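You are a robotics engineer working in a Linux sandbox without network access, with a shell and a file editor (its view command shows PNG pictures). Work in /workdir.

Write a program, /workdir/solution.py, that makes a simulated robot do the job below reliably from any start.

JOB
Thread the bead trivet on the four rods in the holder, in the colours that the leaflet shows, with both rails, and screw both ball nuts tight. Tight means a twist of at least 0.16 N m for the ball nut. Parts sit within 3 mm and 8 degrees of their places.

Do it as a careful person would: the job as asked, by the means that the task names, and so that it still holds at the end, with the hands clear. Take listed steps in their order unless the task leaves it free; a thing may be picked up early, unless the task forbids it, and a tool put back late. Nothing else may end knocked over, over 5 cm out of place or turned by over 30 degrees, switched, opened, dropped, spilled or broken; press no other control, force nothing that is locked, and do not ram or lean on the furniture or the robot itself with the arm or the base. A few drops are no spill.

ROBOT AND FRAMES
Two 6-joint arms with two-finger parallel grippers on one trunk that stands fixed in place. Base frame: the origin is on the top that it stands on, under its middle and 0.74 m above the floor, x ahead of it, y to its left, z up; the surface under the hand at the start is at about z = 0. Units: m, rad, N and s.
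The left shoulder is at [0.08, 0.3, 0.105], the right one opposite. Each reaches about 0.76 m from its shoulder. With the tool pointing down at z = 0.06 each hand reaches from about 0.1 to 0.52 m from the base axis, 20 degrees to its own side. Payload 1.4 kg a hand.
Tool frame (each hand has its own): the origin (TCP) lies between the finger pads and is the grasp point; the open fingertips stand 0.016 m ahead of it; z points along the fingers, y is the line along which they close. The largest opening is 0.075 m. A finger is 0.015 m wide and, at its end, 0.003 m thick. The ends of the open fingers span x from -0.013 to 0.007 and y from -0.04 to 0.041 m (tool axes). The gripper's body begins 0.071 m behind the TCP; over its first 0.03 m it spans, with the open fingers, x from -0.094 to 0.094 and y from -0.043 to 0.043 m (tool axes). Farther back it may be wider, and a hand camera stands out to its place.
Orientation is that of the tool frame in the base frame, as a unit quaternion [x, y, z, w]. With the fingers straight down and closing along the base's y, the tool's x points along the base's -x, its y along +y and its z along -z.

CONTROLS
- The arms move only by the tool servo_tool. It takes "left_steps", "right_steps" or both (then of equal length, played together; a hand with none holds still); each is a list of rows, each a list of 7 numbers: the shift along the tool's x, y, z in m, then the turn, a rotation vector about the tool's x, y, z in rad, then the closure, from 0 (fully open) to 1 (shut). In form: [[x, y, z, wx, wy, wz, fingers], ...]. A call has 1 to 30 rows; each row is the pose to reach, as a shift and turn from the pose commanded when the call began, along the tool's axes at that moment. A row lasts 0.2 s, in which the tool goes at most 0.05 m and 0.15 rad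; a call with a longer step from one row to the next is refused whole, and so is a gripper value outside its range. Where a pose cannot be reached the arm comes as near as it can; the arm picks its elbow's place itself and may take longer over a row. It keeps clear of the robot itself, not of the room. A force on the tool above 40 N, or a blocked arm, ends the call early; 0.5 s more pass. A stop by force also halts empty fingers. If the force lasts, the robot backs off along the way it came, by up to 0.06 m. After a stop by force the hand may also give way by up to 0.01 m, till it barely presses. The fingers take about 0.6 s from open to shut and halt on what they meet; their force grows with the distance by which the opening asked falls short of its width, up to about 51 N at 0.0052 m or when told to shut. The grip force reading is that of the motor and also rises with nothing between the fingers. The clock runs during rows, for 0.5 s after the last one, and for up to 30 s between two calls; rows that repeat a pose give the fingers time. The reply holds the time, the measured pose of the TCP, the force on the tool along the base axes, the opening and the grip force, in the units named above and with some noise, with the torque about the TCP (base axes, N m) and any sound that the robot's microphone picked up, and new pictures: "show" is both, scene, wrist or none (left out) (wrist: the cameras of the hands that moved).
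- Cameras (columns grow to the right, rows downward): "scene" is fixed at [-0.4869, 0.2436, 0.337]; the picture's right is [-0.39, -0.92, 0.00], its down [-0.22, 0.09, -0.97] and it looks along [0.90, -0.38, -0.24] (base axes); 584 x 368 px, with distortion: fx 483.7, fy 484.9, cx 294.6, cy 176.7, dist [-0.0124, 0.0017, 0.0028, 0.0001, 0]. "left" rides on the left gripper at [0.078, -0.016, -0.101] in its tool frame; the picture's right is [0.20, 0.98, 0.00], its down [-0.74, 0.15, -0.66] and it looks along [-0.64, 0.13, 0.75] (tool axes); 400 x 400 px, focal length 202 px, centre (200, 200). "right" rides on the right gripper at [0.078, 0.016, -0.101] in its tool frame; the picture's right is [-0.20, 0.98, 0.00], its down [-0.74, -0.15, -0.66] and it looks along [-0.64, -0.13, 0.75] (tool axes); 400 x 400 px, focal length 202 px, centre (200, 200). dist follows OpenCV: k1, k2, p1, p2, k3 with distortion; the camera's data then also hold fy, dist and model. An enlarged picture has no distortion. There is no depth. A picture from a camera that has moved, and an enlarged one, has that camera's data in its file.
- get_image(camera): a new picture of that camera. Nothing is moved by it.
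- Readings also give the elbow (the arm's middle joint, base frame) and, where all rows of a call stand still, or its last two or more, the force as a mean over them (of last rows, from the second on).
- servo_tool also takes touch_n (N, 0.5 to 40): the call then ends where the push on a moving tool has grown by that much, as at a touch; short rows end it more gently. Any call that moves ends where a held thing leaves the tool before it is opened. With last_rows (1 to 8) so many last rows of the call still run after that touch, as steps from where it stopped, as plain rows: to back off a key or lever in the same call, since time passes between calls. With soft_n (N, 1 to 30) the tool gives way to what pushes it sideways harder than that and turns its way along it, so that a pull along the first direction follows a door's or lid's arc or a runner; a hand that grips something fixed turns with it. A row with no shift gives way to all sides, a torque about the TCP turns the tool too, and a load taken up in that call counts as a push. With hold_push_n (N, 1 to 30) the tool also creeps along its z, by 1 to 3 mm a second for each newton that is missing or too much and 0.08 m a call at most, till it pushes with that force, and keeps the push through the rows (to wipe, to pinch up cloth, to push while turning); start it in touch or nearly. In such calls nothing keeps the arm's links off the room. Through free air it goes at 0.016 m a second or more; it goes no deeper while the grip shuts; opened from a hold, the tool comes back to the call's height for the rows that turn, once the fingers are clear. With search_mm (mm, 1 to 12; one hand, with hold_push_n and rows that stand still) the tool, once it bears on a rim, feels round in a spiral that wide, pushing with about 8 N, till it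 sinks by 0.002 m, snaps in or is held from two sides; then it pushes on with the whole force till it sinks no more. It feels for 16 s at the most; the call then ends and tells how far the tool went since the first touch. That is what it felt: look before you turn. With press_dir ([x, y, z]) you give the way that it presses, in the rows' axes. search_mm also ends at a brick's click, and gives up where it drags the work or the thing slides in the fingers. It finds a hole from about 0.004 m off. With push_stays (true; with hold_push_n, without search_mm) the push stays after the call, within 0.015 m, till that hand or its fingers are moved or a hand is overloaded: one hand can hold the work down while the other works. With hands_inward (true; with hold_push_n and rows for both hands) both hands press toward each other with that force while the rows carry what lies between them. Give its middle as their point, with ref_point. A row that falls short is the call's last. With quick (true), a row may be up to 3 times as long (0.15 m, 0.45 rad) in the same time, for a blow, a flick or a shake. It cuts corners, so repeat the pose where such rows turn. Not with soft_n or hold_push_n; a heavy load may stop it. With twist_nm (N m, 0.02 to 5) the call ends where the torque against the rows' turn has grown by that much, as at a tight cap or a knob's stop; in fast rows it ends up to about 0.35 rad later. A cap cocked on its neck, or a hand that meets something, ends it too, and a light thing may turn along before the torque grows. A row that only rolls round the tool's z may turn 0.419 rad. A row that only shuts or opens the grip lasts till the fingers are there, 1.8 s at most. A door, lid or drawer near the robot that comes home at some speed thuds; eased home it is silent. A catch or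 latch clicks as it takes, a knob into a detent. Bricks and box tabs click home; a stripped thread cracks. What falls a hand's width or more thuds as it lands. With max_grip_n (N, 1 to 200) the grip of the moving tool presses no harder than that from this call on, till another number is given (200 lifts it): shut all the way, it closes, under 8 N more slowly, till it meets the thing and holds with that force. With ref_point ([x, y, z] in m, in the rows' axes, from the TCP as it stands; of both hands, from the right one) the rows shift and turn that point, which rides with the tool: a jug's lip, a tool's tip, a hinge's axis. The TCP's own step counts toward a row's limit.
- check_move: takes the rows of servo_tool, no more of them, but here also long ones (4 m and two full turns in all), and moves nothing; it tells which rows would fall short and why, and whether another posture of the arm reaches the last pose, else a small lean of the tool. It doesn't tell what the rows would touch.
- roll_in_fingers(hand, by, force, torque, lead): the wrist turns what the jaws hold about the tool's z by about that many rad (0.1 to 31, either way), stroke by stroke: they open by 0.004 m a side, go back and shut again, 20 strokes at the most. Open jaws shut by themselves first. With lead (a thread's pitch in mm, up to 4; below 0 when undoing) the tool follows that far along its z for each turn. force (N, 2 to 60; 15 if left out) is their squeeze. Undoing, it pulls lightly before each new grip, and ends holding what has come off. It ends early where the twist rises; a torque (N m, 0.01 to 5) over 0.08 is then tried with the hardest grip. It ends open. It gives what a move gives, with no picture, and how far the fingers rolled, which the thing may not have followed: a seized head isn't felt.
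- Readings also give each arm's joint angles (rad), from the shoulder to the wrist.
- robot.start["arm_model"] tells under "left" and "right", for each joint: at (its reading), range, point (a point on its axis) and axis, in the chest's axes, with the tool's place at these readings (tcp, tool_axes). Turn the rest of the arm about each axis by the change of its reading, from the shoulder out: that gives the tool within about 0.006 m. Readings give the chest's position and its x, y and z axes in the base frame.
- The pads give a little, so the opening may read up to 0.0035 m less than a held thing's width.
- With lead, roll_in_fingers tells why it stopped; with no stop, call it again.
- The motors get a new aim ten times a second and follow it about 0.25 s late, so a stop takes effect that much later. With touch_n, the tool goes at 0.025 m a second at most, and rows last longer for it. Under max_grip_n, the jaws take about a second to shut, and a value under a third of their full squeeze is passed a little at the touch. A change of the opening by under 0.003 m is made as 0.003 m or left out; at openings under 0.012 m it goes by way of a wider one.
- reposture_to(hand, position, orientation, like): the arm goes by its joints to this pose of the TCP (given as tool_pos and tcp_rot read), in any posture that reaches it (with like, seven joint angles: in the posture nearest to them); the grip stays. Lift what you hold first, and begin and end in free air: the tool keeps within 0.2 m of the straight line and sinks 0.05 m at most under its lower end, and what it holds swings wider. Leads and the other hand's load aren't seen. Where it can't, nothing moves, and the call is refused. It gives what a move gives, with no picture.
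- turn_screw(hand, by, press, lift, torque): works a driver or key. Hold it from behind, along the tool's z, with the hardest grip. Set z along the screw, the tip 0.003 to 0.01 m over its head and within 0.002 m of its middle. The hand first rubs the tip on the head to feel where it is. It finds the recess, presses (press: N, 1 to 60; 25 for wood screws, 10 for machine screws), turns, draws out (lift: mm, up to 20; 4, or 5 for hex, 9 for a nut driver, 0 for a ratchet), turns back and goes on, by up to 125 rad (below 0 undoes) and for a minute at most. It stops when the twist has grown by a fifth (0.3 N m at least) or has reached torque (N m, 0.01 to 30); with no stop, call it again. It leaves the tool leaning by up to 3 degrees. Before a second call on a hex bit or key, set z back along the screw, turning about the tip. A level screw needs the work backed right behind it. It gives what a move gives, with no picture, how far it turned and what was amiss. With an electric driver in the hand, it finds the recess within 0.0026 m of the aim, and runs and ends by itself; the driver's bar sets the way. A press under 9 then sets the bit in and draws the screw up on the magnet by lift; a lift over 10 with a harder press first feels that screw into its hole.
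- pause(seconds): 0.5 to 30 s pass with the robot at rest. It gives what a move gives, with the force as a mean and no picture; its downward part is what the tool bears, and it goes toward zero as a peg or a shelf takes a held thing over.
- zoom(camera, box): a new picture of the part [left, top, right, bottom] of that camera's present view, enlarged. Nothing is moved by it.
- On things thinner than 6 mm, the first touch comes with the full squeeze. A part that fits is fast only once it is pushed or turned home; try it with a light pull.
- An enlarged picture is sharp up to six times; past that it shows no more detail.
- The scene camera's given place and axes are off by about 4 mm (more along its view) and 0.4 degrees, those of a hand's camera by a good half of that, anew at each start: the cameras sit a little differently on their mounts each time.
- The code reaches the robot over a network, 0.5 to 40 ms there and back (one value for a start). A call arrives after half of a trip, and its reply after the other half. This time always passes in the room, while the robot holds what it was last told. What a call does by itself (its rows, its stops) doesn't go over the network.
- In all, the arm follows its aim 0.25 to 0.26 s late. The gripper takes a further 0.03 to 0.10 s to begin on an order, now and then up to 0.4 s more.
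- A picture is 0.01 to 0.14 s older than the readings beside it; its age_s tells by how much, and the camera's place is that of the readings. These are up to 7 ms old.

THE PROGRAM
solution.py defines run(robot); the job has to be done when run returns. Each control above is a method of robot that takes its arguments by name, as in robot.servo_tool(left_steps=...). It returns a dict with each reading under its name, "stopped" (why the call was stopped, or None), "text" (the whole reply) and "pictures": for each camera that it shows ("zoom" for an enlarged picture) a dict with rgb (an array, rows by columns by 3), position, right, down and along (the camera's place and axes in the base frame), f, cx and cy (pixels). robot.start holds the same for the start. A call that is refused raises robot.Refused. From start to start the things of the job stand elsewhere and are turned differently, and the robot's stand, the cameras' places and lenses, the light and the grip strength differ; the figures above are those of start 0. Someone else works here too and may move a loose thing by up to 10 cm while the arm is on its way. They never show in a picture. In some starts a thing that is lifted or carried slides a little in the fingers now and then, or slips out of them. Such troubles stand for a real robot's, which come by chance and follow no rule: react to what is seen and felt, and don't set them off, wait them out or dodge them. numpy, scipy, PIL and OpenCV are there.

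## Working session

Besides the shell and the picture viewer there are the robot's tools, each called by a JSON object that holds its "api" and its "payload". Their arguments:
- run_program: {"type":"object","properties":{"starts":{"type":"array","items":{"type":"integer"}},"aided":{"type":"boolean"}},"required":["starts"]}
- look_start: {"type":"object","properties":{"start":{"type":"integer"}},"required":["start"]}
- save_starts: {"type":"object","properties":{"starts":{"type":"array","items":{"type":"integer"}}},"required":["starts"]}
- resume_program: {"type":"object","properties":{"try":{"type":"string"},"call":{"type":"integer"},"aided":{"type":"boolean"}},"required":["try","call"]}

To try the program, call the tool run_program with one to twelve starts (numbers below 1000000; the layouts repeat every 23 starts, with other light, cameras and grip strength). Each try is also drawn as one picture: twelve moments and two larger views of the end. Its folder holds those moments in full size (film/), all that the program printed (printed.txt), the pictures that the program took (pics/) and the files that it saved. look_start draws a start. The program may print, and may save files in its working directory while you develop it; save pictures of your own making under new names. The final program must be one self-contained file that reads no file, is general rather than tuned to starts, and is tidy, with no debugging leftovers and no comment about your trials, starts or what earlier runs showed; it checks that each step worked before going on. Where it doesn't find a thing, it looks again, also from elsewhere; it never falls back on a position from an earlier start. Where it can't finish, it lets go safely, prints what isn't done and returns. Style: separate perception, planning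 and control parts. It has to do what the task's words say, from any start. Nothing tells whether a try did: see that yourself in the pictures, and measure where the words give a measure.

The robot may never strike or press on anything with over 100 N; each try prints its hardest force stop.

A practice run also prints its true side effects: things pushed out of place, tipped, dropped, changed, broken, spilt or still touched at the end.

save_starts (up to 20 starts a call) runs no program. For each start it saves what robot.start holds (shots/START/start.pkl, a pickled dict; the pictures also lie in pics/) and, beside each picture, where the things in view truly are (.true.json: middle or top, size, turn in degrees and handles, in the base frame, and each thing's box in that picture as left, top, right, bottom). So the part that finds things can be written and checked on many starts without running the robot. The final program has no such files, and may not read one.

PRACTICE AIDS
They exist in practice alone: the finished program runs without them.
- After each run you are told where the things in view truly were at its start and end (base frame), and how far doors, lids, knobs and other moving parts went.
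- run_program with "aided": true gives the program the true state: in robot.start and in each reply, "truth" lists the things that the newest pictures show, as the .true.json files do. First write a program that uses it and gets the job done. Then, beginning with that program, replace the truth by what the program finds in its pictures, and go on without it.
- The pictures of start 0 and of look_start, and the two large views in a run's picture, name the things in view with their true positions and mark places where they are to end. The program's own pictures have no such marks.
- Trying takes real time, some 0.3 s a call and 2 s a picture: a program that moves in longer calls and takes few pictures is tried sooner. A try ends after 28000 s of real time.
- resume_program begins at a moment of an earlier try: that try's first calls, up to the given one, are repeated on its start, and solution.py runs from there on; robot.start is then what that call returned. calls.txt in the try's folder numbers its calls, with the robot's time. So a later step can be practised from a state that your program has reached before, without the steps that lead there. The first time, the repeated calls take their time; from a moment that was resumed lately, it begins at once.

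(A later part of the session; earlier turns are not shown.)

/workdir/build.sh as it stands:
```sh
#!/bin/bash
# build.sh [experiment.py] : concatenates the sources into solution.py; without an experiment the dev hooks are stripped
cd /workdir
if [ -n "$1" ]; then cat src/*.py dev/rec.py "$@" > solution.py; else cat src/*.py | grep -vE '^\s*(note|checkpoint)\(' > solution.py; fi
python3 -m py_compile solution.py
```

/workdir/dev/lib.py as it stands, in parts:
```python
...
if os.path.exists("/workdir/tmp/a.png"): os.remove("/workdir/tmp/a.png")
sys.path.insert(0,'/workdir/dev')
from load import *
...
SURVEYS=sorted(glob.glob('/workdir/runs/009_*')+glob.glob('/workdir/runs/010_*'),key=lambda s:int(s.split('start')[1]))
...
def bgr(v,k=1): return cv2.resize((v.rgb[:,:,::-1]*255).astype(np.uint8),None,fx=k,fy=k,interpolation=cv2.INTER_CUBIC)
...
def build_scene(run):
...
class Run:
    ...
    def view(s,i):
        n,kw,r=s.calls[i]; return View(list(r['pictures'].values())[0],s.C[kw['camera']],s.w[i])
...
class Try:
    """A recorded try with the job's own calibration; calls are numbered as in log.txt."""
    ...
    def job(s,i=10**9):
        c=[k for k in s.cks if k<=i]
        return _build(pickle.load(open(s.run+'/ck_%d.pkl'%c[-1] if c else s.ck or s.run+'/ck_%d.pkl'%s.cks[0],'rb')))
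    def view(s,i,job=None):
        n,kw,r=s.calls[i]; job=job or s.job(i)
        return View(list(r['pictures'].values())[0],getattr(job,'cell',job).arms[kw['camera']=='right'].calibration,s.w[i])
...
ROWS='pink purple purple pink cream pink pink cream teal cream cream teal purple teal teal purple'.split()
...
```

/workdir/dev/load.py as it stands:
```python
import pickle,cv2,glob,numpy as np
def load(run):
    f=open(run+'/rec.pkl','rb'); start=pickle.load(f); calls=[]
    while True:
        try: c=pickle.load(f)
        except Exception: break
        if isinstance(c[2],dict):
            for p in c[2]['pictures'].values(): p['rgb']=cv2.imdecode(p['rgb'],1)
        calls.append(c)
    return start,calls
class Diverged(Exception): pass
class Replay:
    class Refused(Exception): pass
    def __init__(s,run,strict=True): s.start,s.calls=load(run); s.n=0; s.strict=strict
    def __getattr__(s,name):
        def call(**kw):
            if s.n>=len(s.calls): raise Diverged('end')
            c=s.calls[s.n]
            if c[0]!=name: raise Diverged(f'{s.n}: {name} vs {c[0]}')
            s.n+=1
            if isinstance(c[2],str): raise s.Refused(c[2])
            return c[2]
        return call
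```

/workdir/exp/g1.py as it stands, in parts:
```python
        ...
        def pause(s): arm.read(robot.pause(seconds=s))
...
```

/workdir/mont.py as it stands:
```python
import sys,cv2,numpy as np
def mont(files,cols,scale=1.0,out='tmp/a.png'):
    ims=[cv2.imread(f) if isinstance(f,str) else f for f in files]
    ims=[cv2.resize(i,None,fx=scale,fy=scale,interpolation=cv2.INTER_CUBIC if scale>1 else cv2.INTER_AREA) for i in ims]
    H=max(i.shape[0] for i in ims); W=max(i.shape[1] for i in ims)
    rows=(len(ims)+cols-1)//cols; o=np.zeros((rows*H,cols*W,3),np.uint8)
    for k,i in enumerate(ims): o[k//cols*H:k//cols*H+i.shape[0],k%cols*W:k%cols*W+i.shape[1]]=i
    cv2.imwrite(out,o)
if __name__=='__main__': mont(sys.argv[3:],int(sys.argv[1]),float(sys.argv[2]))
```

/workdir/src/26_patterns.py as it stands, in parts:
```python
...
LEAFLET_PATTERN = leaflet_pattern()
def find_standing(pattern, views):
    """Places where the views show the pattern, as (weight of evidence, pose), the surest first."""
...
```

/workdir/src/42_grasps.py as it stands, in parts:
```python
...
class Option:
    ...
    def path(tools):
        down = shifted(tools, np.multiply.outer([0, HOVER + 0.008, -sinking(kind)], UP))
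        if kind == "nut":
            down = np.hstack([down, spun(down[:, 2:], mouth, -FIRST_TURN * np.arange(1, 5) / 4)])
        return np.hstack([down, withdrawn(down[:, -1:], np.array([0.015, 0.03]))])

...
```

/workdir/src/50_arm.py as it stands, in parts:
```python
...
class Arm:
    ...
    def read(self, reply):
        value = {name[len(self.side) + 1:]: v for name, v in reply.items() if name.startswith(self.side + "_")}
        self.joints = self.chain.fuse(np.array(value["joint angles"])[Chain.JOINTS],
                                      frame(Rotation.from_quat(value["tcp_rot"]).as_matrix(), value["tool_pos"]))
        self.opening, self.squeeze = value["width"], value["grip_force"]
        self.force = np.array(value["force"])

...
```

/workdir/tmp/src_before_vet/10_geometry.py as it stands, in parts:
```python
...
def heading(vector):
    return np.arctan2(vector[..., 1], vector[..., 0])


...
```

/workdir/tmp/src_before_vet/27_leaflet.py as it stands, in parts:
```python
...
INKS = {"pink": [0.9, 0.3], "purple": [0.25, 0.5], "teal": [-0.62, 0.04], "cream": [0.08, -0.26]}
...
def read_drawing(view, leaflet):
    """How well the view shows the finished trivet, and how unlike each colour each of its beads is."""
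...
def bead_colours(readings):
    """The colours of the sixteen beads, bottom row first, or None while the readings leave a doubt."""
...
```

{"api": "run_program", "payload": {"starts": [20,43,66,21]}}

```text
start 20: the program ran to its end; ended at 287 s after 267 calls; force stops 0; side effects: none; picture: runs/035_start20/film.png
truly, at the start (base frame, m): trivet bead middle [0.51, -0.323, 0.015], turned -23.0 degrees; trivet bead middle [0.14, 0.07, 0.015], turned -16.0 degrees; trivet bead middle [0.258, 0.093, 0.015], turned -16.0 degrees; trivet bead middle [0.41, -0.282, 0.015], turned -23.0 degrees; trivet bead middle [0.154, 0.122, 0.015], turned -16.0 degrees; trivet bead middle [0.088, 0.085, 0.015], turned -16.0 degrees; trivet bead middle [0.244, 0.041, 0.015], turned -16.0 degrees; trivet bead middle [0.44, -0.352, 0.015], turned -23.0 degrees; trivet rail middle [0.125, -0.21, 0.007], turned -53.0 degrees; trivet bead middle [0.56, -0.344, 0.015], turned -23.0 degrees; trivet bead middle [0.192, 0.056, 0.015], turned -16.0 degrees; trivet bead middle [0.102, 0.137, 0.015], turned -16.0 degrees; trivet bead middle [0.46, -0.302, 0.015], turned -23.0 degrees; trivet bead middle [0.539, -0.394, 0.015], turned -23.0 degrees; trivet bead middle [0.39, -0.331, 0.015], turned -23.0 degrees; trivet bead middle [0.489, -0.373, 0.015], turned -23.0 degrees
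truly, at the end (base frame, m): trivet bead middle [0.51, -0.323, 0.015], turned -23.0 degrees; trivet bead middle [0.14, 0.07, 0.015], turned -16.0 degrees; trivet bead middle [0.258, 0.093, 0.015], turned -16.0 degrees; trivet bead middle [0.41, -0.282, 0.015], turned -23.0 degrees; trivet bead middle [0.154, 0.122, 0.015], turned -16.0 degrees; trivet bead middle [0.088, 0.085, 0.015], turned -16.0 degrees; trivet bead middle [0.244, 0.041, 0.015], turned -16.0 degrees; trivet bead middle [0.44, -0.352, 0.015], turned -23.0 degrees; trivet rail middle [0.372, -0.096, 0.045], turned 136.0 degrees; trivet bead middle [0.56, -0.344, 0.015], turned -23.0 degrees; trivet bead middle [0.192, 0.056, 0.015], turned -16.0 degrees; trivet bead middle [0.102, 0.137, 0.015], turned -16.0 degrees; trivet bead middle [0.46, -0.302, 0.015], turned -23.0 degrees; trivet bead middle [0.539, -0.394, 0.015], turned -23.0 degrees; trivet bead middle [0.39, -0.331, 0.015], turned -23.0 degrees; trivet bead middle [0.489, -0.373, 0.015], turned -23.0 degrees
all threaded

start 43: the program ran to its end; ended at 258 s after 229 calls; force stops 0; side effects: none; picture: runs/035_start43/film.png
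truly, at the start (base frame, m): trivet bead middle [0.51, -0.323, 0.015], turned -23.0 degrees; trivet bead middle [0.14, 0.07, 0.015], turned -16.0 degrees; trivet bead middle [0.258, 0.093, 0.015], turned -16.0 degrees; trivet bead middle [0.41, -0.282, 0.015], turned -23.0 degrees; trivet bead middle [0.154, 0.122, 0.015], turned -16.0 degrees; trivet bead middle [0.088, 0.085, 0.015], turned -16.0 degrees; trivet bead middle [0.244, 0.041, 0.015], turned -16.0 degrees; trivet bead middle [0.44, -0.352, 0.015], turned -23.0 degrees; trivet rail middle [0.125, -0.21, 0.007], turned -53.0 degrees; trivet bead middle [0.56, -0.344, 0.015], turned -23.0 degrees; trivet bead middle [0.192, 0.056, 0.015], turned -16.0 degrees; trivet bead middle [0.102, 0.137, 0.015], turned -16.0 degrees; trivet bead middle [0.46, -0.302, 0.015], turned -23.0 degrees; trivet bead middle [0.539, -0.394, 0.015], turned -23.0 degrees; trivet bead middle [0.39, -0.331, 0.015], turned -23.0 degrees; trivet bead middle [0.489, -0.373, 0.015], turned -23.0 degrees
truly, at the end (base frame, m): trivet bead middle [0.51, -0.323, 0.015], turned -23.0 degrees; trivet bead middle [0.14, 0.07, 0.015], turned -16.0 degrees; trivet bead middle [0.258, 0.093, 0.015], turned -16.0 degrees; trivet bead middle [0.41, -0.282, 0.015], turned -23.0 degrees; trivet bead middle [0.154, 0.122, 0.015], turned -16.0 degrees; trivet bead middle [0.088, 0.085, 0.015], turned -16.0 degrees; trivet bead middle [0.244, 0.041, 0.015], turned -16.0 degrees; trivet bead middle [0.44, -0.352, 0.015], turned -23.0 degrees; trivet rail middle [0.371, -0.095, 0.045], turned 135.0 degrees; trivet bead middle [0.56, -0.344, 0.015], turned -23.0 degrees; trivet bead middle [0.192, 0.056, 0.015], turned -16.0 degrees; trivet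 bead middle [0.102, 0.137, 0.015], turned -16.0 degrees; trivet bead middle [0.46, -0.302, 0.015], turned -23.0 degrees; trivet bead middle [0.539, -0.394, 0.015], turned -23.0 degrees; trivet bead middle [0.39, -0.331, 0.015], turned -23.0 degrees; trivet bead middle [0.489, -0.373, 0.015], turned -23.0 degrees
all threaded

start 66: the program ran to its end; ended at 283 s after 264 calls; force stops 0; side effects: none; picture: runs/035_start66/film.png
truly, at the start (base frame, m): trivet bead middle [0.51, -0.323, 0.015], turned -23.0 degrees; trivet bead middle [0.14, 0.07, 0.015], turned -16.0 degrees; trivet bead middle [0.258, 0.093, 0.015], turned -16.0 degrees; trivet bead middle [0.41, -0.282, 0.015], turned -23.0 degrees; trivet bead middle [0.154, 0.122, 0.015], turned -16.0 degrees; trivet bead middle [0.088, 0.085, 0.015], turned -16.0 degrees; trivet bead middle [0.244, 0.041, 0.015], turned -16.0 degrees; trivet bead middle [0.44, -0.352, 0.015], turned -23.0 degrees; trivet rail middle [0.125, -0.21, 0.007], turned -53.0 degrees; trivet bead middle [0.56, -0.344, 0.015], turned -23.0 degrees; trivet bead middle [0.192, 0.056, 0.015], turned -16.0 degrees; trivet bead middle [0.102, 0.137, 0.015], turned -16.0 degrees; trivet bead middle [0.46, -0.302, 0.015], turned -23.0 degrees; trivet bead middle [0.539, -0.394, 0.015], turned -23.0 degrees; trivet bead middle [0.39, -0.331, 0.015], turned -23.0 degrees; trivet bead middle [0.489, -0.373, 0.015], turned -23.0 degrees
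truly, at the end (base frame, m): trivet bead middle [0.51, -0.323, 0.015], turned -23.0 degrees; trivet bead middle [0.14, 0.07, 0.015], turned -16.0 degrees; trivet bead middle [0.258, 0.093, 0.015], turned -16.0 degrees; trivet bead middle [0.41, -0.282, 0.015], turned -23.0 degrees; trivet bead middle [0.154, 0.122, 0.015], turned -16.0 degrees; trivet bead middle [0.088, 0.085, 0.015], turned -16.0 degrees; trivet bead middle [0.244, 0.041, 0.015], turned -16.0 degrees; trivet bead middle [0.44, -0.352, 0.015], turned -23.0 degrees; trivet rail middle [0.371, -0.095, 0.045], turned 135.0 degrees; trivet bead middle [0.56, -0.344, 0.015], turned -23.0 degrees; trivet bead middle [0.192, 0.056, 0.015], turned -16.0 degrees; trivet bead middle [0.102, 0.137, 0.015], turned -16.0 degrees; trivet bead middle [0.46, -0.302, 0.015], turned -23.0 degrees; trivet bead middle [0.539, -0.394, 0.015], turned -23.0 degrees; trivet bead middle [0.39, -0.331, 0.015], turned -23.0 degrees; trivet bead middle [0.489, -0.373, 0.015], turned -23.0 degrees
all threaded

start 21: the program ran to its end; ended at 333 s after 277 calls; force stops 0; side effects: none; picture: runs/035_start21/film.png
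truly, at the start (base frame, m): trivet bead middle [0.209, 0.109, 0.015], turned -101.0 degrees; trivet bead middle [0.417, 0.365, 0.015], turned -135.0 degrees; trivet bead middle [0.38, 0.25, 0.015], turned -135.0 degrees; trivet bead middle [0.229, 0.215, 0.015], turned -101.0 degrees; trivet bead middle [0.456, 0.327, 0.015], turned -135.0 degrees; trivet bead middle [0.455, 0.403, 0.015], turned -135.0 degrees; trivet bead middle [0.341, 0.288, 0.015], turned -135.0 degrees; trivet bead middle [0.166, 0.172, 0.015], turned -101.0 degrees; trivet rail middle [0.67, 0.259, 0.007], turned 76.0 degrees; trivet bead middle [0.198, 0.056, 0.015], turned -101.0 degrees; trivet bead middle [0.379, 0.327, 0.015], turned -135.0 degrees; trivet bead middle [0.494, 0.365, 0.015], turned -135.0 degrees; trivet bead middle [0.219, 0.162, 0.015], turned -101.0 degrees; trivet bead middle [0.145, 0.066, 0.015], turned -101.0 degrees; trivet bead middle [0.176, 0.225, 0.015], turned -101.0 degrees; trivet bead middle [0.156, 0.119, 0.015], turned -101.0 degrees
truly, at the end (base frame, m): trivet bead middle [0.209, 0.109, 0.015], turned -101.0 degrees; trivet bead middle [0.417, 0.365, 0.015], turned -135.0 degrees; trivet bead middle [0.38, 0.25, 0.015], turned -135.0 degrees; trivet bead middle [0.229, 0.215, 0.015], turned -101.0 degrees; trivet bead middle [0.456, 0.327, 0.015], turned -135.0 degrees; trivet bead middle [0.455, 0.403, 0.015], turned -135.0 degrees; trivet bead middle [0.341, 0.288, 0.015], turned -135.0 degrees; trivet bead middle [0.166, 0.172, 0.015], turned -101.0 degrees; trivet rail middle [0.4, 0.124, 0.045], turned 45.0 degrees; trivet bead middle [0.198, 0.056, 0.015], turned -101.0 degrees; trivet bead middle [0.379, 0.327, 0.015], turned -135.0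 degrees; trivet bead middle [0.494, 0.365, 0.015], turned -135.0 degrees; trivet bead middle [0.219, 0.162, 0.015], turned -101.0 degrees; trivet bead middle [0.145, 0.066, 0.015], turned -101.0 degrees; trivet bead middle [0.176, 0.225, 0.015], turned -101.0 degrees; trivet bead middle [0.156, 0.119, 0.015], turned -101.0 degrees
62 !! the leaflet cannot be read
Setback after 0 parts: the leaflet cannot be read.
all threaded
```

```bash
cd /workdir; for s in 20 43 66; do echo == $s; grep -v "holder sup\|aimed\|miss \[" runs/035_start$s/log.txt | cut -c1-150 | awk '/barred/{n++; next} {if(n) print "   ("n" barred)"; n=0; print}' | tail -n +2; done; echo; head -20 runs/035_start21/log.txt | cut -c1-250; cat src/27_leaflet.py
```

```text
== 20
42 stock [('rail', 122, -210), ('rail', 665, -241), ('nut', 334, -199), ('nut', 408, 48), ('pink', 240, 44), ('pink', 410, -279), ('pink', 82, 87), ('
42 checkpoint
   (2 barred)
45 == rail [0, 1, 2, 3] right [ 665. -241.    0.] False 4.5
48   rail fits [(np.float64(0.9), 135), (np.float64(0.67), 135), (np.float64(0.64), 135)]
49   part sup 0.99 n 135 moved [-0.3 -0.1  0.1  5.8  5.4 -3.3]
56   part sup 0.92 n 135 moved [-0.9  2.2  0.6 -0.2  1.4  2.4]
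56   at [-0.9  2.3 -0.  -0.5  0.1  3.7] elbow 0.94
60   part sup 0.93 n 135 moved [ 0.5 -0.2  0.2  2.2  0.1 -0.4]
60   at [ 0.3  0.1 -0.   5.8  2.1  1.6] elbow 0.95
62   down [ 1.1  0.  -0.8  6.1  2.8  0.5] [-1.7  0.   0.8]
63   deeper [ 1.  -0.  -1.   5.6  3.   1.3] [-0.2 -0.8 -0.1] 25.1
66   part sup 0.97 n 70 moved [ 1.1  0.6 -0.6  3.6 -1.  -2.8]
66   held [-0.7 -0.2  1.2] 0.0179
67 == put by right [210. -90.   0.] 2.5 slant 0
70   part sup 0.94 n 68 moved [-0.  -0.1  0.  -0.4 -1.  -0.6]
72   set [  3.    2.   -0.2  24.1 -30.3   1.4] [-1.7 -2.2  6. ]
77 == rail [0, 1, 2, 3] left [210. -90.   0.] True 1.8
80   rail fits [(np.float64(0.9), 135), (np.float64(0.67), 135), (np.float64(0.62), 135)]
81   part sup 0.92 n 135 moved [  0.2  -1.5  -0.9 -10.2 -19.2  -1.1]
91   part sup 1.00 n 135 moved [ 0.6  0.5  1.   8.  46.1  2.9]
91   at [ 0.4  0.7 -0.  10.8 48.8  2.6] elbow 1.90
92   down [ 1.   0.9 -0.3 11.4 47.9  2.5] [ 0.  -0.4  0.5]
96   part sup 0.97 n 87 moved [ 0.   1.1 -0.5  7.2 26.9  0.1]
96   held [ 1.2  0.  -0.1] 0.0175
102   part sup 0.97 n 88 moved [ 0.1 -0.1 -0.1 -2.3  0.9 -2. ]
122   part sup 0.99 n 88 moved [ 0.  -0.   0.  -0.7  0.1  0.3]
130   part sup 0.98 n 88 moved [-0.   0.  -0.  -0.3  0.6  0. ]
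134   part sup 0.92 n 88 moved [-0.   0.   0.  -1.3 -5.1 -0.7]
135   sunk [ -0.5   0.  -15.3] [-0.9  0.2  0. ]
136 heard : thud
138   seen 0.56 126 [-1.5  1.4  3.9 23.2  4.3  5. ]
138 checkpoint
   (25 barred)
166 == rail [0, 1, 2, 3] right [ 122. -210.    0.] False 7.4
169   rail fits [(np.float64(0.98), 124), (np.float64(0.65), 135), (np.float64(0.95), 94)]
170   part sup 0.98 n 124 moved [ 0.1  0.   0.3 -2.2  2.4 -0.6]
177   part sup 0.97 n 115 moved [ 1.4  0.7 -0.5  8.1 -4.3 -3.9]
177   at [  2.1   0.9   0.   11.4 -16.5  -1.5] elbow 2.51
181   part sup 0.96 n 114 moved [ 0.   0.4  0.   1.1 -1.4  2.3]
181   at [ 0.6  0.5  0.   2.7 -3.3  3.2] elbow 2.51
182   down [  1.8   1.2  -0.5   7.4 -14.    5.1] [-1.  -0.7  3.4]
183   deeper [  1.2   1.1  -0.4   6.  -11.5   6.6] [-0.2  1.4  0. ] 27.400000000000002
186   part sup 0.95 n 99 moved [ -0.9   0.4   0.3 -33.7  37.2  -1.7]
186   held [ 0.9 -0.1 -0.1] 0.0175
187 == put by right [180. -90.   0.] 4.5 slant 3
190   part sup 0.94 n 89 moved [-0.2 -0.1  0.1 -3.2  8.1 -0.1]
192   set [-0.3  2.2 -3.5 23.  -7.2  3. ] [-1.5 -1.6  6.9]
197 == rail [0, 1, 2, 3] left [180. -90.   0.] True 1.6
200   rail fits [(np.float64(0.9), 135), (np.float64(0.67), 135), (np.float64(0.64), 135)]
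201   part sup 0.95 n 135 moved [  0.1  -1.2  -0.8 -11.1  25.8  -3. ]
211   part sup 0.99 n 135 moved [ 0.5 -0.4  0.1 -2.9  6.9  1.8]
211   at [-0.6  1.2 -0.   0.2 10.   0.2] elbow 1.98
213   down [-0.7  0.9  1.2 -2.5  9.1 -0.5] [-0.6  1.5  0.1]
217   part sup 0.99 n 86 moved [-0.   0.9  0.7 -3.   5.6  2.6]
217   held [ 0.4  0.1 -1.1] 0.0175
223   part sup 0.93 n 85 moved [ 0.1 -0.2 -0.1 -3.1 -0.7 -2.9]
243   part sup 0.97 n 86 moved [-0.   0.1 -0.  -0.4  2.7  1.4]
260   part sup 0.97 n 86 moved [-0.   0.   0.   0.4  0.2  0.1]
263   part sup 0.78 n 85 moved [ 0.1 -0.  -0.1  1.5 -2.8 -1.5]
264   sunk [ -0.7   0.6 -21.6] [-2.   1.  -0.9]
265 heard : thud
267   seen 0.55 132 [-1.1  0.4  3.1 21.   7.6  9.1]
267 checkpoint
== 43
42 stock [('rail', 123, -209), ('rail', 669, -245), ('nut', 336, -200), ('nut', 410, 48), ('pink', 241, 46), ('pink', 412, -280), ('pink', 82, 88), ('
42 checkpoint
   (5 barred)
48 == rail [0, 1, 2, 3] right [ 669. -245.    0.] False 5.2
51   rail fits [(np.float64(0.84), 135), (np.float64(0.65), 135), (np.float64(0.7), 135)]
52   part sup 0.99 n 135 moved [-0.1 -0.2  0.1 10.3  8.8  2.3]
62   part sup 0.93 n 135 moved [-0.9  2.2  1.   0.6  1.7  1.6]
62   at [-2.2  1.6 -0.   2.4  6.5 -0.9] elbow 0.94
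66   part sup 0.93 n 135 moved [-0.   0.1  0.  -1.3 -1.5  0.9]
66   at [-0.   0.2 -0.  -4.6 -1.8  1.6] elbow 0.94
68   down [ 0.4 -0.2  0.4 -4.7 -3.5  1. ] [-2.6 -1.4  2.2]
69   deeper [-0.3  0.1 -0.6 -4.2 -0.3  1.5] [0.6 0.5 0.3] 24.9
72   part sup 0.97 n 68 moved [ 0.1  0.3  0.4 -1.5 -3.5  4.8]
72   held [-0.4  0.2 -0.2] 0.0176
73 == put by right [210. -90.   0.] 2.7 slant 0
76   part sup 0.96 n 69 moved [ 0.1  0.1 -0.   0.3 -0.8  0. ]
78   set [  1.6   0.3  -3.   16.7 -32.8  -0.7] [-2.  -3.2  7.8]
83 == rail [0, 1, 2, 3] left [210. -90.   0.] True 2.0
86   rail fits [(np.float64(0.98), 135), (np.float64(0.7), 135), (np.float64(0.69), 135)]
87   part sup 0.92 n 135 moved [ 0.3 -0.4 -0.2 -4.  -9.5  1.4]
94   part sup 0.97 n 135 moved [ 0.5  0.4  0.3  3.5 30.9  2.9]
94   at [ 0.3 -0.4 -0.   1.1 33.1  1.2] elbow 1.90
95   down [ 1.2 -0.6  0.5 -0.3 32.3  3.7] [-0.5  0.7  1. ]
99   part sup 0.90 n 86 moved [-0.4 -0.9 -0.1  0.1 22.   0.8]
99   held [-0.7 -0.   0.5] 0.0175
105   part sup 0.94 n 86 moved [ 0.1 -0.  -0.   1.1 -1.8 -0.7]
119   part sup 0.95 n 86 moved [ 0.  -0.   0.  -0.3 -0.1  0. ]
122   part sup 0.86 n 86 moved [ 0.  -0.  -0.  -0.   0.7 -0.2]
123   sunk [ -1.   -0.1 -17.9] [-1.5  1.8 -1. ]
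124 heard : thud
126   seen 0.57 125 [  0.3   0.7   0.4   2.4  -7.3 -10.5]
126 checkpoint
   (29 barred)
158 == rail [0, 1, 2, 3] right [ 123. -209.    0.] False 7.4
161   rail fits [(np.float64(0.92), 130), (np.float64(0.6), 135), (np.float64(0.9), 99)]
162   part sup 0.99 n 130 moved [ 0.2  0.   0.7 -1.1  0.8 -0.5]
166   part sup 1.00 n 119 moved [ 1.4  0.9 -0.2  6.6 -4.1 -1.9]
166   at [  2.7   0.9   0.    8.3 -12.2  -1.5] elbow 2.51
170   part sup 0.98 n 119 moved [ 0.1  0.1  0.   0.2 -0.3 -1.3]
170   at [ 0.2 -0.2  0.   2.8 -0.5 -0.2] elbow 2.51
171   down [  3.2   0.9  -0.7  10.5 -16.7  -4. ] [-0.6 -1.   1. ]
172   deeper [  2.8   0.8  -0.2  11.  -17.3  -2.8] [0.2 1.2 0.3] 24.5
175   part sup 0.92 n 103 moved [ -0.5  -2.8  -2.3 -51.1  37.1  17.9]
175   held [-1.7 -1.   2.8] 0.0176
176 == put by right [180. -90.   0.] 5.2 slant 4
179   part sup 0.85 n 103 moved [ -0.7  -0.4   0.3 -17.5  50.7  -0.5]
181   set [ 0.   1.5 -4.5 13.1 -1.2 -4.5] [-1.3 -1.   7.9]
186 == rail [0, 1, 2, 3] left [180. -90.   0.] True 1.6
189   rail fits [(np.float64(0.97), 135), (np.float64(0.72), 135), (np.float64(0.68), 135)]
190   part sup 0.90 n 135 moved [-0.2  0.2  0.2 -4.9 23.7  0.8]
200   part sup 0.95 n 135 moved [ 0.6 -0.2  0.4 -1.4  1.   2.9]
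200   at [ 0.4  0.7 -0.   1.9  0.9 -0.3] elbow 1.99
201   down [ 0.4  0.4  1.5 -1.5 -1.1  0.4] [-0.5  1.3  2.3]
205   part sup 0.92 n 86 moved [ 0.1 -0.1  1.1 -1.9  4.7 -0.1]
205   held [-0.7  0.  -0.9] 0.0176
211   part sup 0.90 n 86 moved [ 0.1 -0.  -0.   1.2 -2.6 -0.8]
222   part sup 0.93 n 86 moved [ 0.  -0.  -0.  -0.9  1.3  0.4]
225   part sup 0.87 n 86 moved [ 0.  -0.   0.1 -3.3 -3.4  0.3]
226   sunk [ -1.2   0.3 -17.2] [-0.7  2.  -0.7]
229   seen 0.52 130 [-1.8  1.5  3.1 -1.6 31.9  5. ]
229 checkpoint
== 66
42 stock [('rail', 121, -208), ('rail', 659, -245), ('nut', 333, -199), ('nut', 406, 47), ('pink', 239, 44), ('pink', 408, -277), ('pink', 81, 87), ('
42 checkpoint
   (4 barred)
47 == rail [0, 1, 2, 3] right [ 659. -245.    0.] False 4.8
50   rail fits [(np.float64(0.89), 135), (np.float64(0.64), 135), (np.float64(0.66), 135)]
51   part sup 1.00 n 135 moved [-0.7 -0.3  0.3  6.4  6.6 -2. ]
58   part sup 0.90 n 135 moved [-0.5  1.2  0.7  1.3  0.3 -0.4]
58   at [-0.3  2.1 -0.   6.6  2.   1.9] elbow 0.95
62   part sup 0.90 n 135 moved [-0.2  1.6  0.   0.6  0.4  2.9]
62   at [ 0.7  1.8 -0.  -3.1 -1.   3.5] elbow 0.95
69   part sup 0.96 n 135 moved [ 0.1 -1.1 -0.1  1.  -0.3 -1.2]
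69   at [-0.  -1.3 -0.  -3.  -1.4  0.1] elbow 0.94
71   down [ 0.7 -1.2  0.7 -2.6 -3.7  0.6] [-1.7 -1.2  3.4]
72   deeper [ 0.1 -1.2 -0.2 -1.7 -0.8  0.3] [ 0.4 -0.3 -0.4] 24.8
75   part sup 0.93 n 61 moved [-0.3 -0.6  0.4 -1.9 -1.4 -6.4]
75   held [ 0.3 -0.3 -0.7] 0.0176
76 == put by right [210. -90.   0.] 2.4 slant 0
79   part sup 0.94 n 62 moved [ 0.   0.1 -0.   0.2 -0.5  0.6]
81   set [  2.6  -0.1  -0.   19.7 -33.2  -3.6] [-1.4 -2.3  5.6]
86 == rail [0, 1, 2, 3] left [210. -90.   0.] True 1.8
89   rail fits [(np.float64(0.94), 135), (np.float64(0.69), 134), (np.float64(0.67), 135)]
90   part sup 0.89 n 135 moved [-0.2 -1.  -0.6 -1.  25.  -1.8]
97   part sup 0.97 n 135 moved [ 0.2 -0.2  0.8 -1.5 -0.1  2. ]
97   at [-1.   0.2 -0.  -0.2  2.5  0.6] elbow 1.87
98   down [-0.8  0.3 -0.2  0.6  1.9  0.9] [0.5 0.4 0.4]
102   part sup 0.95 n 84 moved [ 0.1  0.1 -0.7  1.9 -7.5 -2. ]
102   held [0.4 0.  0.6] 0.0173
108   part sup 0.95 n 85 moved [ 0.1 -0.1 -0.1 -3.3  0.5 -1.7]
128   part sup 0.95 n 85 moved [-0.1  0.   0.  -1.   1.7  0.3]
142   part sup 0.95 n 85 moved [ 0.   0.   0.   0.5 -0.3  0.3]
145   part sup 0.88 n 85 moved [-0.1  0.1  0.   1.2  0.1  0.4]
146   sunk [ -0.9   1.  -15. ] [-0.5  1.6 -0.8]
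147 heard : thud
149   seen 0.65 127 [-2.6  1.6  3.8 28.3  5.5  1.2]
149 checkpoint
   (28 barred)
180 == rail [0, 1, 2, 3] right [ 121. -208.    0.] False 7.4
183   rail fits [(np.float64(1.0), 124), (np.float64(0.68), 135), (np.float64(0.95), 97)]
184   part sup 0.99 n 124 moved [ 0.   0.1  0.3 -3.   2.4  0.2]
191   part sup 0.93 n 116 moved [ 1.9  0.9 -0.6  9.4 -6.2 -5.8]
191   at [  2.5   1.3   0.   16.1 -16.3  -2. ] elbow 2.52
195   part sup 0.93 n 118 moved [-0.1  0.1  0.1 -0.1  0.8 -1.3]
195   at [-0.2  0.3  0.   2.6 -0.9  4.5] elbow 2.52
196   down [  2.5   0.9  -0.5   9.1 -14.3   0.6] [0.  0.2 0.3]
197   deeper [  2.5   1.1  -0.6   8.6 -14.6   0.5] [ 0.2 -0.4 -0.1] 24.8
200   part sup 0.90 n 101 moved [   0.8   -0.7   -2.9   33.9 -100.2   14.6]
200   held [-0.8  0.2  2.8] 0.018
201 == put by right [180. -90.   0.] 7.3 slant 6
204   part sup 0.97 n 101 moved [ 0.  -0.2  0.3 -1.  -7.  -0.6]
206   set [  1.2   2.   -1.8  26.8 -11.3  -0.6] [-1.5 -1.6  5.4]
211 == rail [0, 1, 2, 3] left [180. -90.   0.] True 1.6
214   rail fits [(np.float64(0.96), 135), (np.float64(0.7), 135), (np.float64(0.67), 135)]
215   part sup 0.87 n 135 moved [ 0.2 -0.6 -0.4 -6.6  9.1 -0.9]
219   part sup 0.97 n 135 moved [ 0.5 -0.3  0.2 -5.8 12.6  2.2]
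219   at [ 0.1  0.3 -0.  -4.6 13.3  0.4] elbow 1.98
222   down [ 0.2 -0.   1.3 -7.4 10.8  0.9] [-0.7  1.7  1.8]
226   part sup 0.96 n 85 moved [-0.  -0.4  0.9 -5.1  8.6 -3.7]
226   held [-0.8 -0.1 -0.6] 0.0176
232   part sup 0.99 n 85 moved [ 0.1 -0.1 -0.1 -2.5  1.1 -1.3]
252   part sup 0.98 n 85 moved [-0.   0.   0.   0.7 -0.2  1. ]
257   part sup 0.95 n 85 moved [-0.   0.   0.   1.5 -1.1  0.1]
260   part sup 0.92 n 85 moved [-0.  -0.   0.  -1.2  0.5 -0.2]
261   sunk [ -1.    0.1 -15.1] [-1.6  0.9 -1.4]
264   seen 0.58 135 [-0.9  1.   2.3 13.6  7.1  2. ]
264 checkpoint

42 misfit 0.001801332325852691
42 stock [('rail', 277, -23), ('rail', 641, 226), ('nut', 356, -201), ('nut', 506, 71), ('pink', 217, 221), ('pink', 198, 112), ('pink', 331, 297), ('pink', 448, 416), ('purple', 372, 258), ('purple', 134, 69), ('purple', 410, 299), ('purple', 409, 3
62 !! the leaflet cannot be read
102 misfit 0.0014287884928412603
102 stock [('rail', 278, -27), ('rail', 670, 267), ('nut', 357, -205), ('nut', 508, 66), ('pink', 199, 111), ('pink', 334, 295), ('pink', 219, 220), ('pink', 453, 412), ('purple', 374, 256), ('purple', 412, 296), ('purple', 134, 67), ('purple', 413, 
105 checkpoint
108 == rail [0, 1, 2, 3] right [278. -27.   0.] True 3.2
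111   rail fits [(np.float64(0.88), 135), (np.float64(0.61), 135), (np.float64(0.72), 135)]
112   part sup 0.98 n 135 moved [-0.  -0.1  0.1  6.8 23.   1.9]
122   part sup 0.97 n 135 moved [-0.3 -0.2  0.2  1.5  2.1 -1.4]
122   at [-1.1 -0.1 -0.   1.2  3.8 -0.8] elbow 2.35
123   down [-1.3 -0.3 -0.4 -0.7  4.  -1.3] [-0.8 -1.1  0.1]
127   part sup 0.95 n 75 moved [-0.3 -0.9 -0.8 -3.3  6.5  0.4]
127   held [1.3 0.  0. ] 0.0176
133   part sup 0.96 n 75 moved [ 0.  -0.  -0.  -2.  -1.6 -0.1]
134   holder sup 0.92 n 228 moved [-7.8 -4.7  6.9 22.3  7.6 -5.7]
146   aimed [-0.1  0.3 -0.  -0.6 -3.  -1.2]
147   part sup 0.97 n 75 moved [-0.1 -0.   0.   2.2  2.5 -0.1]
148   holder sup 0.87 n 163 moved [ 0.3  1.  -0.3 -0.2  1.3 -1.4]
148   miss [ 0.3  1.3 -0.  -2.5 -4.6 -2.5]


# ---------------------------------------------------------------- reading the leaflet

DRAWING = np.array([0.11, 0.0465])
DRAWN_ROWS, DRAWN_RAILS, DRAWN_NUTS = (-0.0179, -0.0079, 0.0079, 0.0174), (-0.027, -0.0011, 0.0246), 0.0349
INKS = {"pink": [0.9, 0.3], "purple": [0.25, 0.5], "teal": [-0.62, 0.04], "cream": [0.08, -0.26]}


def drawn(columns, heights):
    """Points of the drawing of the finished trivet, which is seen a little from the side."""
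    column, height = (np.ravel(a) for a in np.meshgrid(columns, heights))
    return np.c_[column * 0.0122, height - column * 0.0016]


def read_drawing(view, leaflet):
    """How well the view shows the finished trivet, and how unlike each colour each of its beads is."""
    step, steps = 0.001, np.arange(-80, 81)
    pixels = view.project(carry(leaflet, on_sheet(DRAWING[0] + step * steps[:, None], DRAWING[1] + step * steps)))
    picture, seen = cv2.GaussianBlur(view.sample(view.rgb, pixels), (0, 0), 1.0), view.shows(pixels)
    if seen.mean() < 0.4:
        return 0.0, None
    picture = picture / np.percentile(picture[seen], 75, axis=0)
    unlike = np.linalg.norm(tint(picture)[:, :, None] - np.array(list(INKS.values())), axis=3)
    red, blue = np.moveaxis(tint(picture), -1, 0)
    paper = np.clip((picture.min(2) - 0.6) / 0.2, 0, 1)
    wood = np.clip((red - 0.12) / 0.1, 0, 1) * np.clip(-blue / 0.08, 0, 1) * (picture[..., 1] < 0.55)
    ink = np.exp(-0.5 * (unlike.min(2) / 0.2) ** 2) * (1 - paper) * (1 - wood)
    columns = np.arange(4) - 1.5
    beads = drawn(columns, DRAWN_ROWS)
    probes = [(ink, beads), (wood, drawn(columns, DRAWN_RAILS)), (wood, drawn([-1.5, 1.5], DRAWN_NUTS)),
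              (paper, np.vstack([drawn([-2.6, 2.7], DRAWN_ROWS), drawn([-0.4, 0.4], DRAWN_NUTS)]))]
    best = 0.0, None
    for scale, turn in itertools.product((0.94, 1.0, 1.06), (-0.06, 0.0, 0.06)):
        def cells(points):
            return np.round(points @ [[scale, turn], [-turn, scale]] / step).astype(int) + 45

        score = np.prod([np.mean([(image * seen)[i:i + 71, j:j + 71] for i, j in cells(points)], 0)
                         for image, points in probes], 0)
        score = ndimage.uniform_filter(score, 3)
        if score.max() > best[0]:
            best = score.max(), unlike[tuple((cells(beads) + np.unravel_index(score.argmax(), score.shape)).T)]
    return best


def bead_colours(readings):
    """The colours of the sixteen beads, bottom row first, or None while the readings leave a doubt."""
    clear = [(score ** 4, unlike) for score, unlike in readings if score > 0.4]
    if not clear:
        return None
    unlike = sum(weight * unlike for weight, unlike in clear) / sum(weight for weight, _ in clear)
    choice, ranked = unlike.argmin(1), np.sort(unlike, 1)
    if (np.bincount(choice, minlength=4) != 4).any() or (ranked[:, 1] - ranked[:, 0]).min() < 0.1:
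        return None
    return [list(INKS)[k] for k in choice]
```

```bash
cd /workdir && cat > tmp/d20.py <<'E'
import sys; sys.path.insert(0,'/workdir/dev')
from lib import *
T=Try('/workdir/runs/035_start21'); job=T.job()
print('final leaflet',job.cell.scene.leaflet[:3,3],np.degrees(heading(job.cell.scene.leaflet[:3,0])))
for lo,hi in((0,42),(43,62),(63,102),(103,105)):
    V=[T.view(i,job) for i in sorted(T.w) if lo<=i<=hi]
    F=find_standing(LEAFLET_PATTERN,V)
    print(lo,hi,len(V),[(round(s,2),p[:2,3].round(3).tolist(),round(np.degrees(heading(p[:3,0])))) for s,p in F[:3]])
    for L in [job.cell.scene.leaflet]+[f[1] for f in F[:1]]:
        R=[read_drawing(v,L) for v in V]; print('   ',[round(float(r[0]),2) for r in R],bead_colours(R))
        for s,u in R:
            if s>.4: rk=np.sort(u,1); print('       %.2f'%s,''.join('pvtc'[k] for k in u.argmin(1)),(rk[:,1]-rk[:,0]).min().round(2))
ims=[]
for i in sorted(T.w):
    if 43<=i<=62 or 103<=i<=105:
        im=bgr(T.view(i,job)); im=cv2.resize(im,(400,400)); cv2.putText(im,str(i),(5,25),0,.9,(0,0,255),2); ims.append(im)
mont(ims,4,.9)
E
python3 tmp/d20.py; grep -h "leaflet" shots/21/pics/*.true.json | head -3 | cut -c1-100
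```

```text
final leaflet [0.5236 0.0104 0.    ] -132.70359750521615
0 42 24 [(np.float64(0.51), [0.515, 0.003], -133)]
    [0.0, 0.0, 0.01, 0.1, 0.0, 0.7, 0.06, 0.09, 0.0, 0.06, 0.14, 0.0, 0.0, 0.0, 0.0, 0.01, 0.0, 0.0, 0.0, 0.0, 0.0, 0.0, 0.0, 0.0] None
       0.70 pcvpcppctcctvttv 0.19
    [0.0, 0.0, 0.01, 0.09, 0.0, 0.69, 0.06, 0.09, 0.0, 0.06, 0.14, 0.0, 0.0, 0.0, 0.0, 0.01, 0.0, 0.0, 0.0, 0.0, 0.0, 0.0, 0.0, 0.0] None
       0.69 pcvpcppctcctvttv 0.2
43 62 6 []
    [0.74, 0.71, 0.17, 0.23, 0.0, 0.0] ['pink', 'purple', 'purple', 'pink', 'cream', 'pink', 'pink', 'cream', 'teal', 'cream', 'cream', 'teal', 'purple', 'teal', 'teal', 'purple']
       0.74 pcvpcppctcctvttv 0.21
       0.71 cvvpcppctcctvttv 0.17
63 102 24 [(np.float64(2.45), [0.524, 0.01], -133), (np.float64(0.04), [0.489, -0.024], -133)]
    [0.0, 0.0, 0.24, 0.19, 0.0, 0.74, 0.03, 0.25, 0.0, 0.0, 0.0, 0.0, 0.0, 0.0, 0.0, 0.02, 0.16, 0.0, 0.01, 0.0, 0.11, 0.0, 0.0, 0.0] None
       0.74 pvcpcppctcctvttv 0.18
    [0.0, 0.0, 0.24, 0.19, 0.0, 0.74, 0.03, 0.25, 0.0, 0.0, 0.0, 0.0, 0.0, 0.0, 0.0, 0.02, 0.16, 0.0, 0.01, 0.0, 0.11, 0.0, 0.0, 0.0] None
       0.74 pvcpcppctcctvttv 0.18
103 105 1 []
    [0.82] ['pink', 'purple', 'purple', 'pink', 'cream', 'pink', 'pink', 'cream', 'teal', 'cream', 'cream', 'teal', 'purple', 'teal', 'teal', 'purple']
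       0.82 pvvpcppctcctvttv 0.58
```

View /workdir/tmp/a.png

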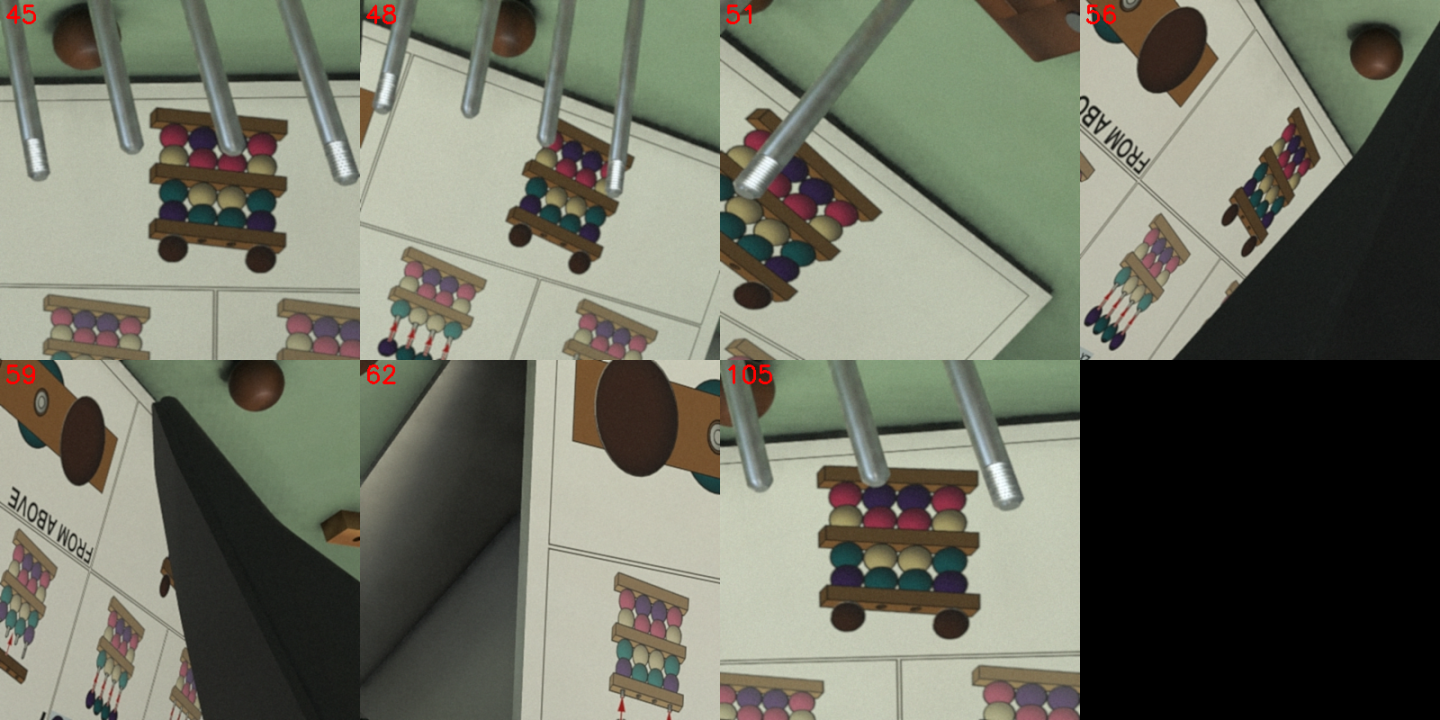

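```bash
cd /workdir && python3 - <<'E'
def sub(path,old,new,n=1):
    s=open(path).read(); assert s.count(old)==n,(path,old,s.count(old)); open(path,'w').write(s.replace(old,new))
sub('src/27_leaflet.py','''    clear = [(score ** 4, unlike) for score, unlike in readings if score > 0.4]
    if not clear:
        return None
    unlike = sum(weight * unlike for weight, unlike in clear) / sum(weight for weight, _ in clear)
    choice, ranked = unlike.argmin(1), np.sort(unlike, 1)
    if (np.bincount(choice, minlength=4) != 4).any() or (ranked[:, 1] - ranked[:, 0]).min() < 0.1:
''','''    def plainness(unlike):
        return np.diff(np.sort(unlike, 1))[:, :1] + 1e-3

    clear = [((score * plainness(unlike)) ** 4, unlike) for score, unlike in readings if score > 0.4]
    if not clear:
        return None
    unlike = sum(weight * unlike for weight, unlike in clear) / sum(weight for weight, _ in clear)
    choice = unlike.argmin(1)
    if (np.bincount(choice, minlength=4) != 4).any() or plainness(unlike).min() < 0.1:
''')
E
cat > tmp/d21.py <<'E'
import sys; sys.path.insert(0,'/workdir/dev')
from lib import *
def old(readings):
    clear = [(score ** 4, unlike) for score, unlike in readings if score > 0.4]
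    if not clear: return None
    unlike = sum(weight * unlike for weight, unlike in clear) / sum(weight for weight, _ in clear)
    choice, ranked = unlike.argmin(1), np.sort(unlike, 1)
    if (np.bincount(choice, minlength=4) != 4).any() or (ranked[:, 1] - ranked[:, 0]).min() < 0.1: return None
    return [list(INKS)[k] for k in choice]
v=lambda c:None if c is None else c==ROWS
for run in SURVEYS[int(sys.argv[1])::2]:
    C,V,sc=build_scene(run); R=[read_drawing(x,sc.leaflet) for x in V['left']+V['right']]
    print(run[-12:],v(old(R)),v(bead_colours(R)),[round(float(r[0]),2) for r in R if r[0]>.4],flush=True)
if sys.argv[1]=='0':
    T=Try('/workdir/runs/035_start21'); job=T.job(); R=[]
    for i in sorted(T.w):
        if i<=62:
            R.append(read_drawing(T.view(i,job),job.cell.scene.leaflet))
            if i>=38: print(i,v(old(R)),v(bead_colours(R)))
E
python3 tmp/d21.py 0 > tmp/o0 & python3 tmp/d21.py 1 > tmp/o1; wait; cat tmp/o0 tmp/o1
```

```text
s/010_start0 True True [0.65, 0.65, 0.97, 0.94, 0.59, 0.92]
s/009_start4 True True [0.59, 0.87, 0.93, 0.96, 0.73, 0.51, 0.58, 0.85, 0.98]
s/010_start8 True True [0.62, 0.63, 0.92, 0.91, 0.93]
/010_start11 True True [0.76, 0.86]
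/010_start15 True True [0.46, 0.5, 0.85, 0.89, 0.69]
/010_start18 True True [0.44, 0.95, 0.52, 0.74]
39 None None
40 None None
41 None None
45 None None
48 True True
51 True True
56 True True
59 True True
62 True True
s/010_start2 True True [0.82, 0.8]
s/010_start7 True True [0.67, 0.69, 0.98, 0.43, 0.97, 0.98]
s/009_start9 True True [0.46, 0.69, 0.77, 0.97, 0.44, 0.98, 0.47, 0.52, 0.52, 0.98, 0.81, 0.97]
/009_start12 True True [0.65, 0.74, 0.96, 0.76, 0.94]
/010_start16 True True [0.7, 0.77, 0.96, 0.81, 0.52, 0.96]
/010_start19 True True [0.66, 0.96, 0.53, 0.69]
```

```bash
cd /workdir && (timeout 560 python3 tmp/plan_all.py 0 > tmp/o0 2>&1 & timeout 560 python3 tmp/plan_all.py 1 > tmp/o1 2>&1; wait; cat tmp/o0 tmp/o1 | cut -c1-330)
```

```text
start0 26s max 7.4 piR20/1 puR20/1 puR15/1 piR20/1 crR20/1 piR20/1 piL30/2 crR20/1 (raL 2) raL30/2 teR20/0 crR20/1 crR15/1 teR20/1 puR20/1 teR20/1 teR15/1 puL30/2 (raR 9) raL40/5 nuR15/2 [right 20 130] nuL35/4 [right 20 135]
start4 11s max 1.0 piR25/1 puR20/1 puR20/1 piR20/1 crR25/1 piR20/2 piL30/2 crR20/1 raL35/2 teR20/0 crR20/1 crR20/2 teR20/1 puR20/1 teR20/1 teR30/3 puR25/1 (raR 9) raL40/5 nuR20/2 [right 20 130] nuR15/2 [right 20 130]
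start8 12s max 2.9 piR20/1 puR20/1 puL30/1 piR25/1 crR20/1 piR25/2 piR35/4 crR20/1 raL35/2 teR20/1 crR20/1 crR20/2 teR25/1 puR20/1 teR25/1 teR35/4 puR30/1 (raR 6) raL40/5 nuR20/2 [right 25 130] nuR15/2 [right 20 130]
start11 52s max 14.6 piL20/1 puL20/1 puL20/1 piL20/1 crL20/1 piL15/2 piL25/1 crL20/0 (raL 4) raR40/3 teL20/1 crL20/1 crL20/2 teL20/0 puL20/1 teL20/1 teL20/1 puL25/1 (raL 9) raR40/5 nuL15/2 [left 20 135] (nuR 11) nuL20/2 [left 25 135]
start15 12s max 2.2 piL20/1 puL20/1 puL25/1 piL25/1 crL20/1 piL15/2 piL20/1 crL20/1 raR40/5 teL20/1 crL20/2 crL20/2 teL20/0 puL20/1 teL20/1 teL20/1 puL25/1 (raL 8) raR40/6 nuL20/2 [left 20 130] nuL20/3 [left 25 135]
start18 20s max 6.1 piR25/1 puL25/1 puR20/1 piR20/1 crR20/1 piR15/1 piL20/1 crL20/1 raR20/1 teR20/0 crL25/1 crL25/2 teR20/0 puL30/1 teR20/1 teR20/1 puL20/1 (raL 6) raR15/4 nuR15/2 [right 20 130] nuR20/2 [right 20 130]
start2 9s max 0.8 piR25/1 puL25/1 puR25/1 piL25/1 crR20/1 piR20/1 piR20/1 crL25/1 raL30/2 teR20/0 crL25/1 crL25/1 teR20/0 puR30/1 teR20/1 teR20/1 puL20/1 raL40/7 nuR15/2 [right 25 135] nuL40/4 [left 30 130]
start7 19s max 4.8 piR20/1 puR20/1 puR20/2 piR20/1 crR20/1 piR25/2 piR20/2 crR20/1 raL35/2 teR20/1 crR20/1 crR20/1 teR20/1 puR20/1 teR20/1 teR20/1 puR20/1 (raR 6) raL40/5 nuR20/2 [right 20 130] nuR15/2 [right 20 135]
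start9 12s max 2.0 piR20/1 puR20/1 puR20/2 piR20/1 crR20/1 piR25/1 piR20/2 crR20/1 raL30/4 teR20/1 crR25/1 crR20/2 teR20/1 puR20/1 teR20/1 teR20/1 puR20/1 (raR 9) raL40/5 nuR20/2 [right 20 130] nuL35/3 [right 20 135]
start12 17s max 5.6 piR25/1 puR25/1 puR25/1 piR20/1 crR20/1 piR25/2 piR25/3 crR20/1 raL30/4 teR20/1 crR20/1 crR25/2 teR20/1 puR20/1 teR25/1 teR30/2 puR25/1 (raR 6) raL40/5 nuR20/2 [right 20 125] nuL35/3 [right 20 130]
start16 12s max 1.4 piR25/1 puR25/1 puL30/2 piR25/1 crR25/1 piR25/2 piR25/3 crR25/1 raL30/2 teR25/1 crR25/1 crL30/1 teR25/1 puR25/1 teR25/1 teR25/3 puR20/1 (raR 7) raL40/5 nuR20/3 [right 35 130] nuR30/4 [right 35 135]
start19 10s max 1.2 piR20/0 puR15/1 puR25/1 piR20/1 crR20/1 piR15/1 piL25/2 crL25/1 raR20/2 teR20/0 crL30/1 crL25/2 teR20/0 puR35/2 teR20/1 teR20/1 puL25/1 raR40/7 nuR15/2 [right 20 130] nuL25/3 [right 20 130]
```

```bash
cd /workdir && cat > exp/stop21.py <<'E'


def run(robot):
    s = robot.start
    print({k: v for k, v in s.items() if k.startswith('left')})
    robot.get_image(camera='left'); robot.get_image(camera='right'); robot.get_image(camera='scene')
    r = robot.pause(seconds=0.5); print(r['text'][:600])
    for closure in (0.7, 0.62, 0.54, 0.46, 0.36):
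        r = robot.servo_tool(left_steps=[[0, 0, 0, 0, 0, 0, closure]] * 3)
        print(closure, r['stopped'], [r['left_' + k] for k in ('tool_pos', 'force', 'wrist_torque', 'width', 'grip_force')])
    robot.get_image(camera='left'); robot.get_image(camera='scene')
E
./build.sh exp/stop21.py
```

```text
(no output)
```

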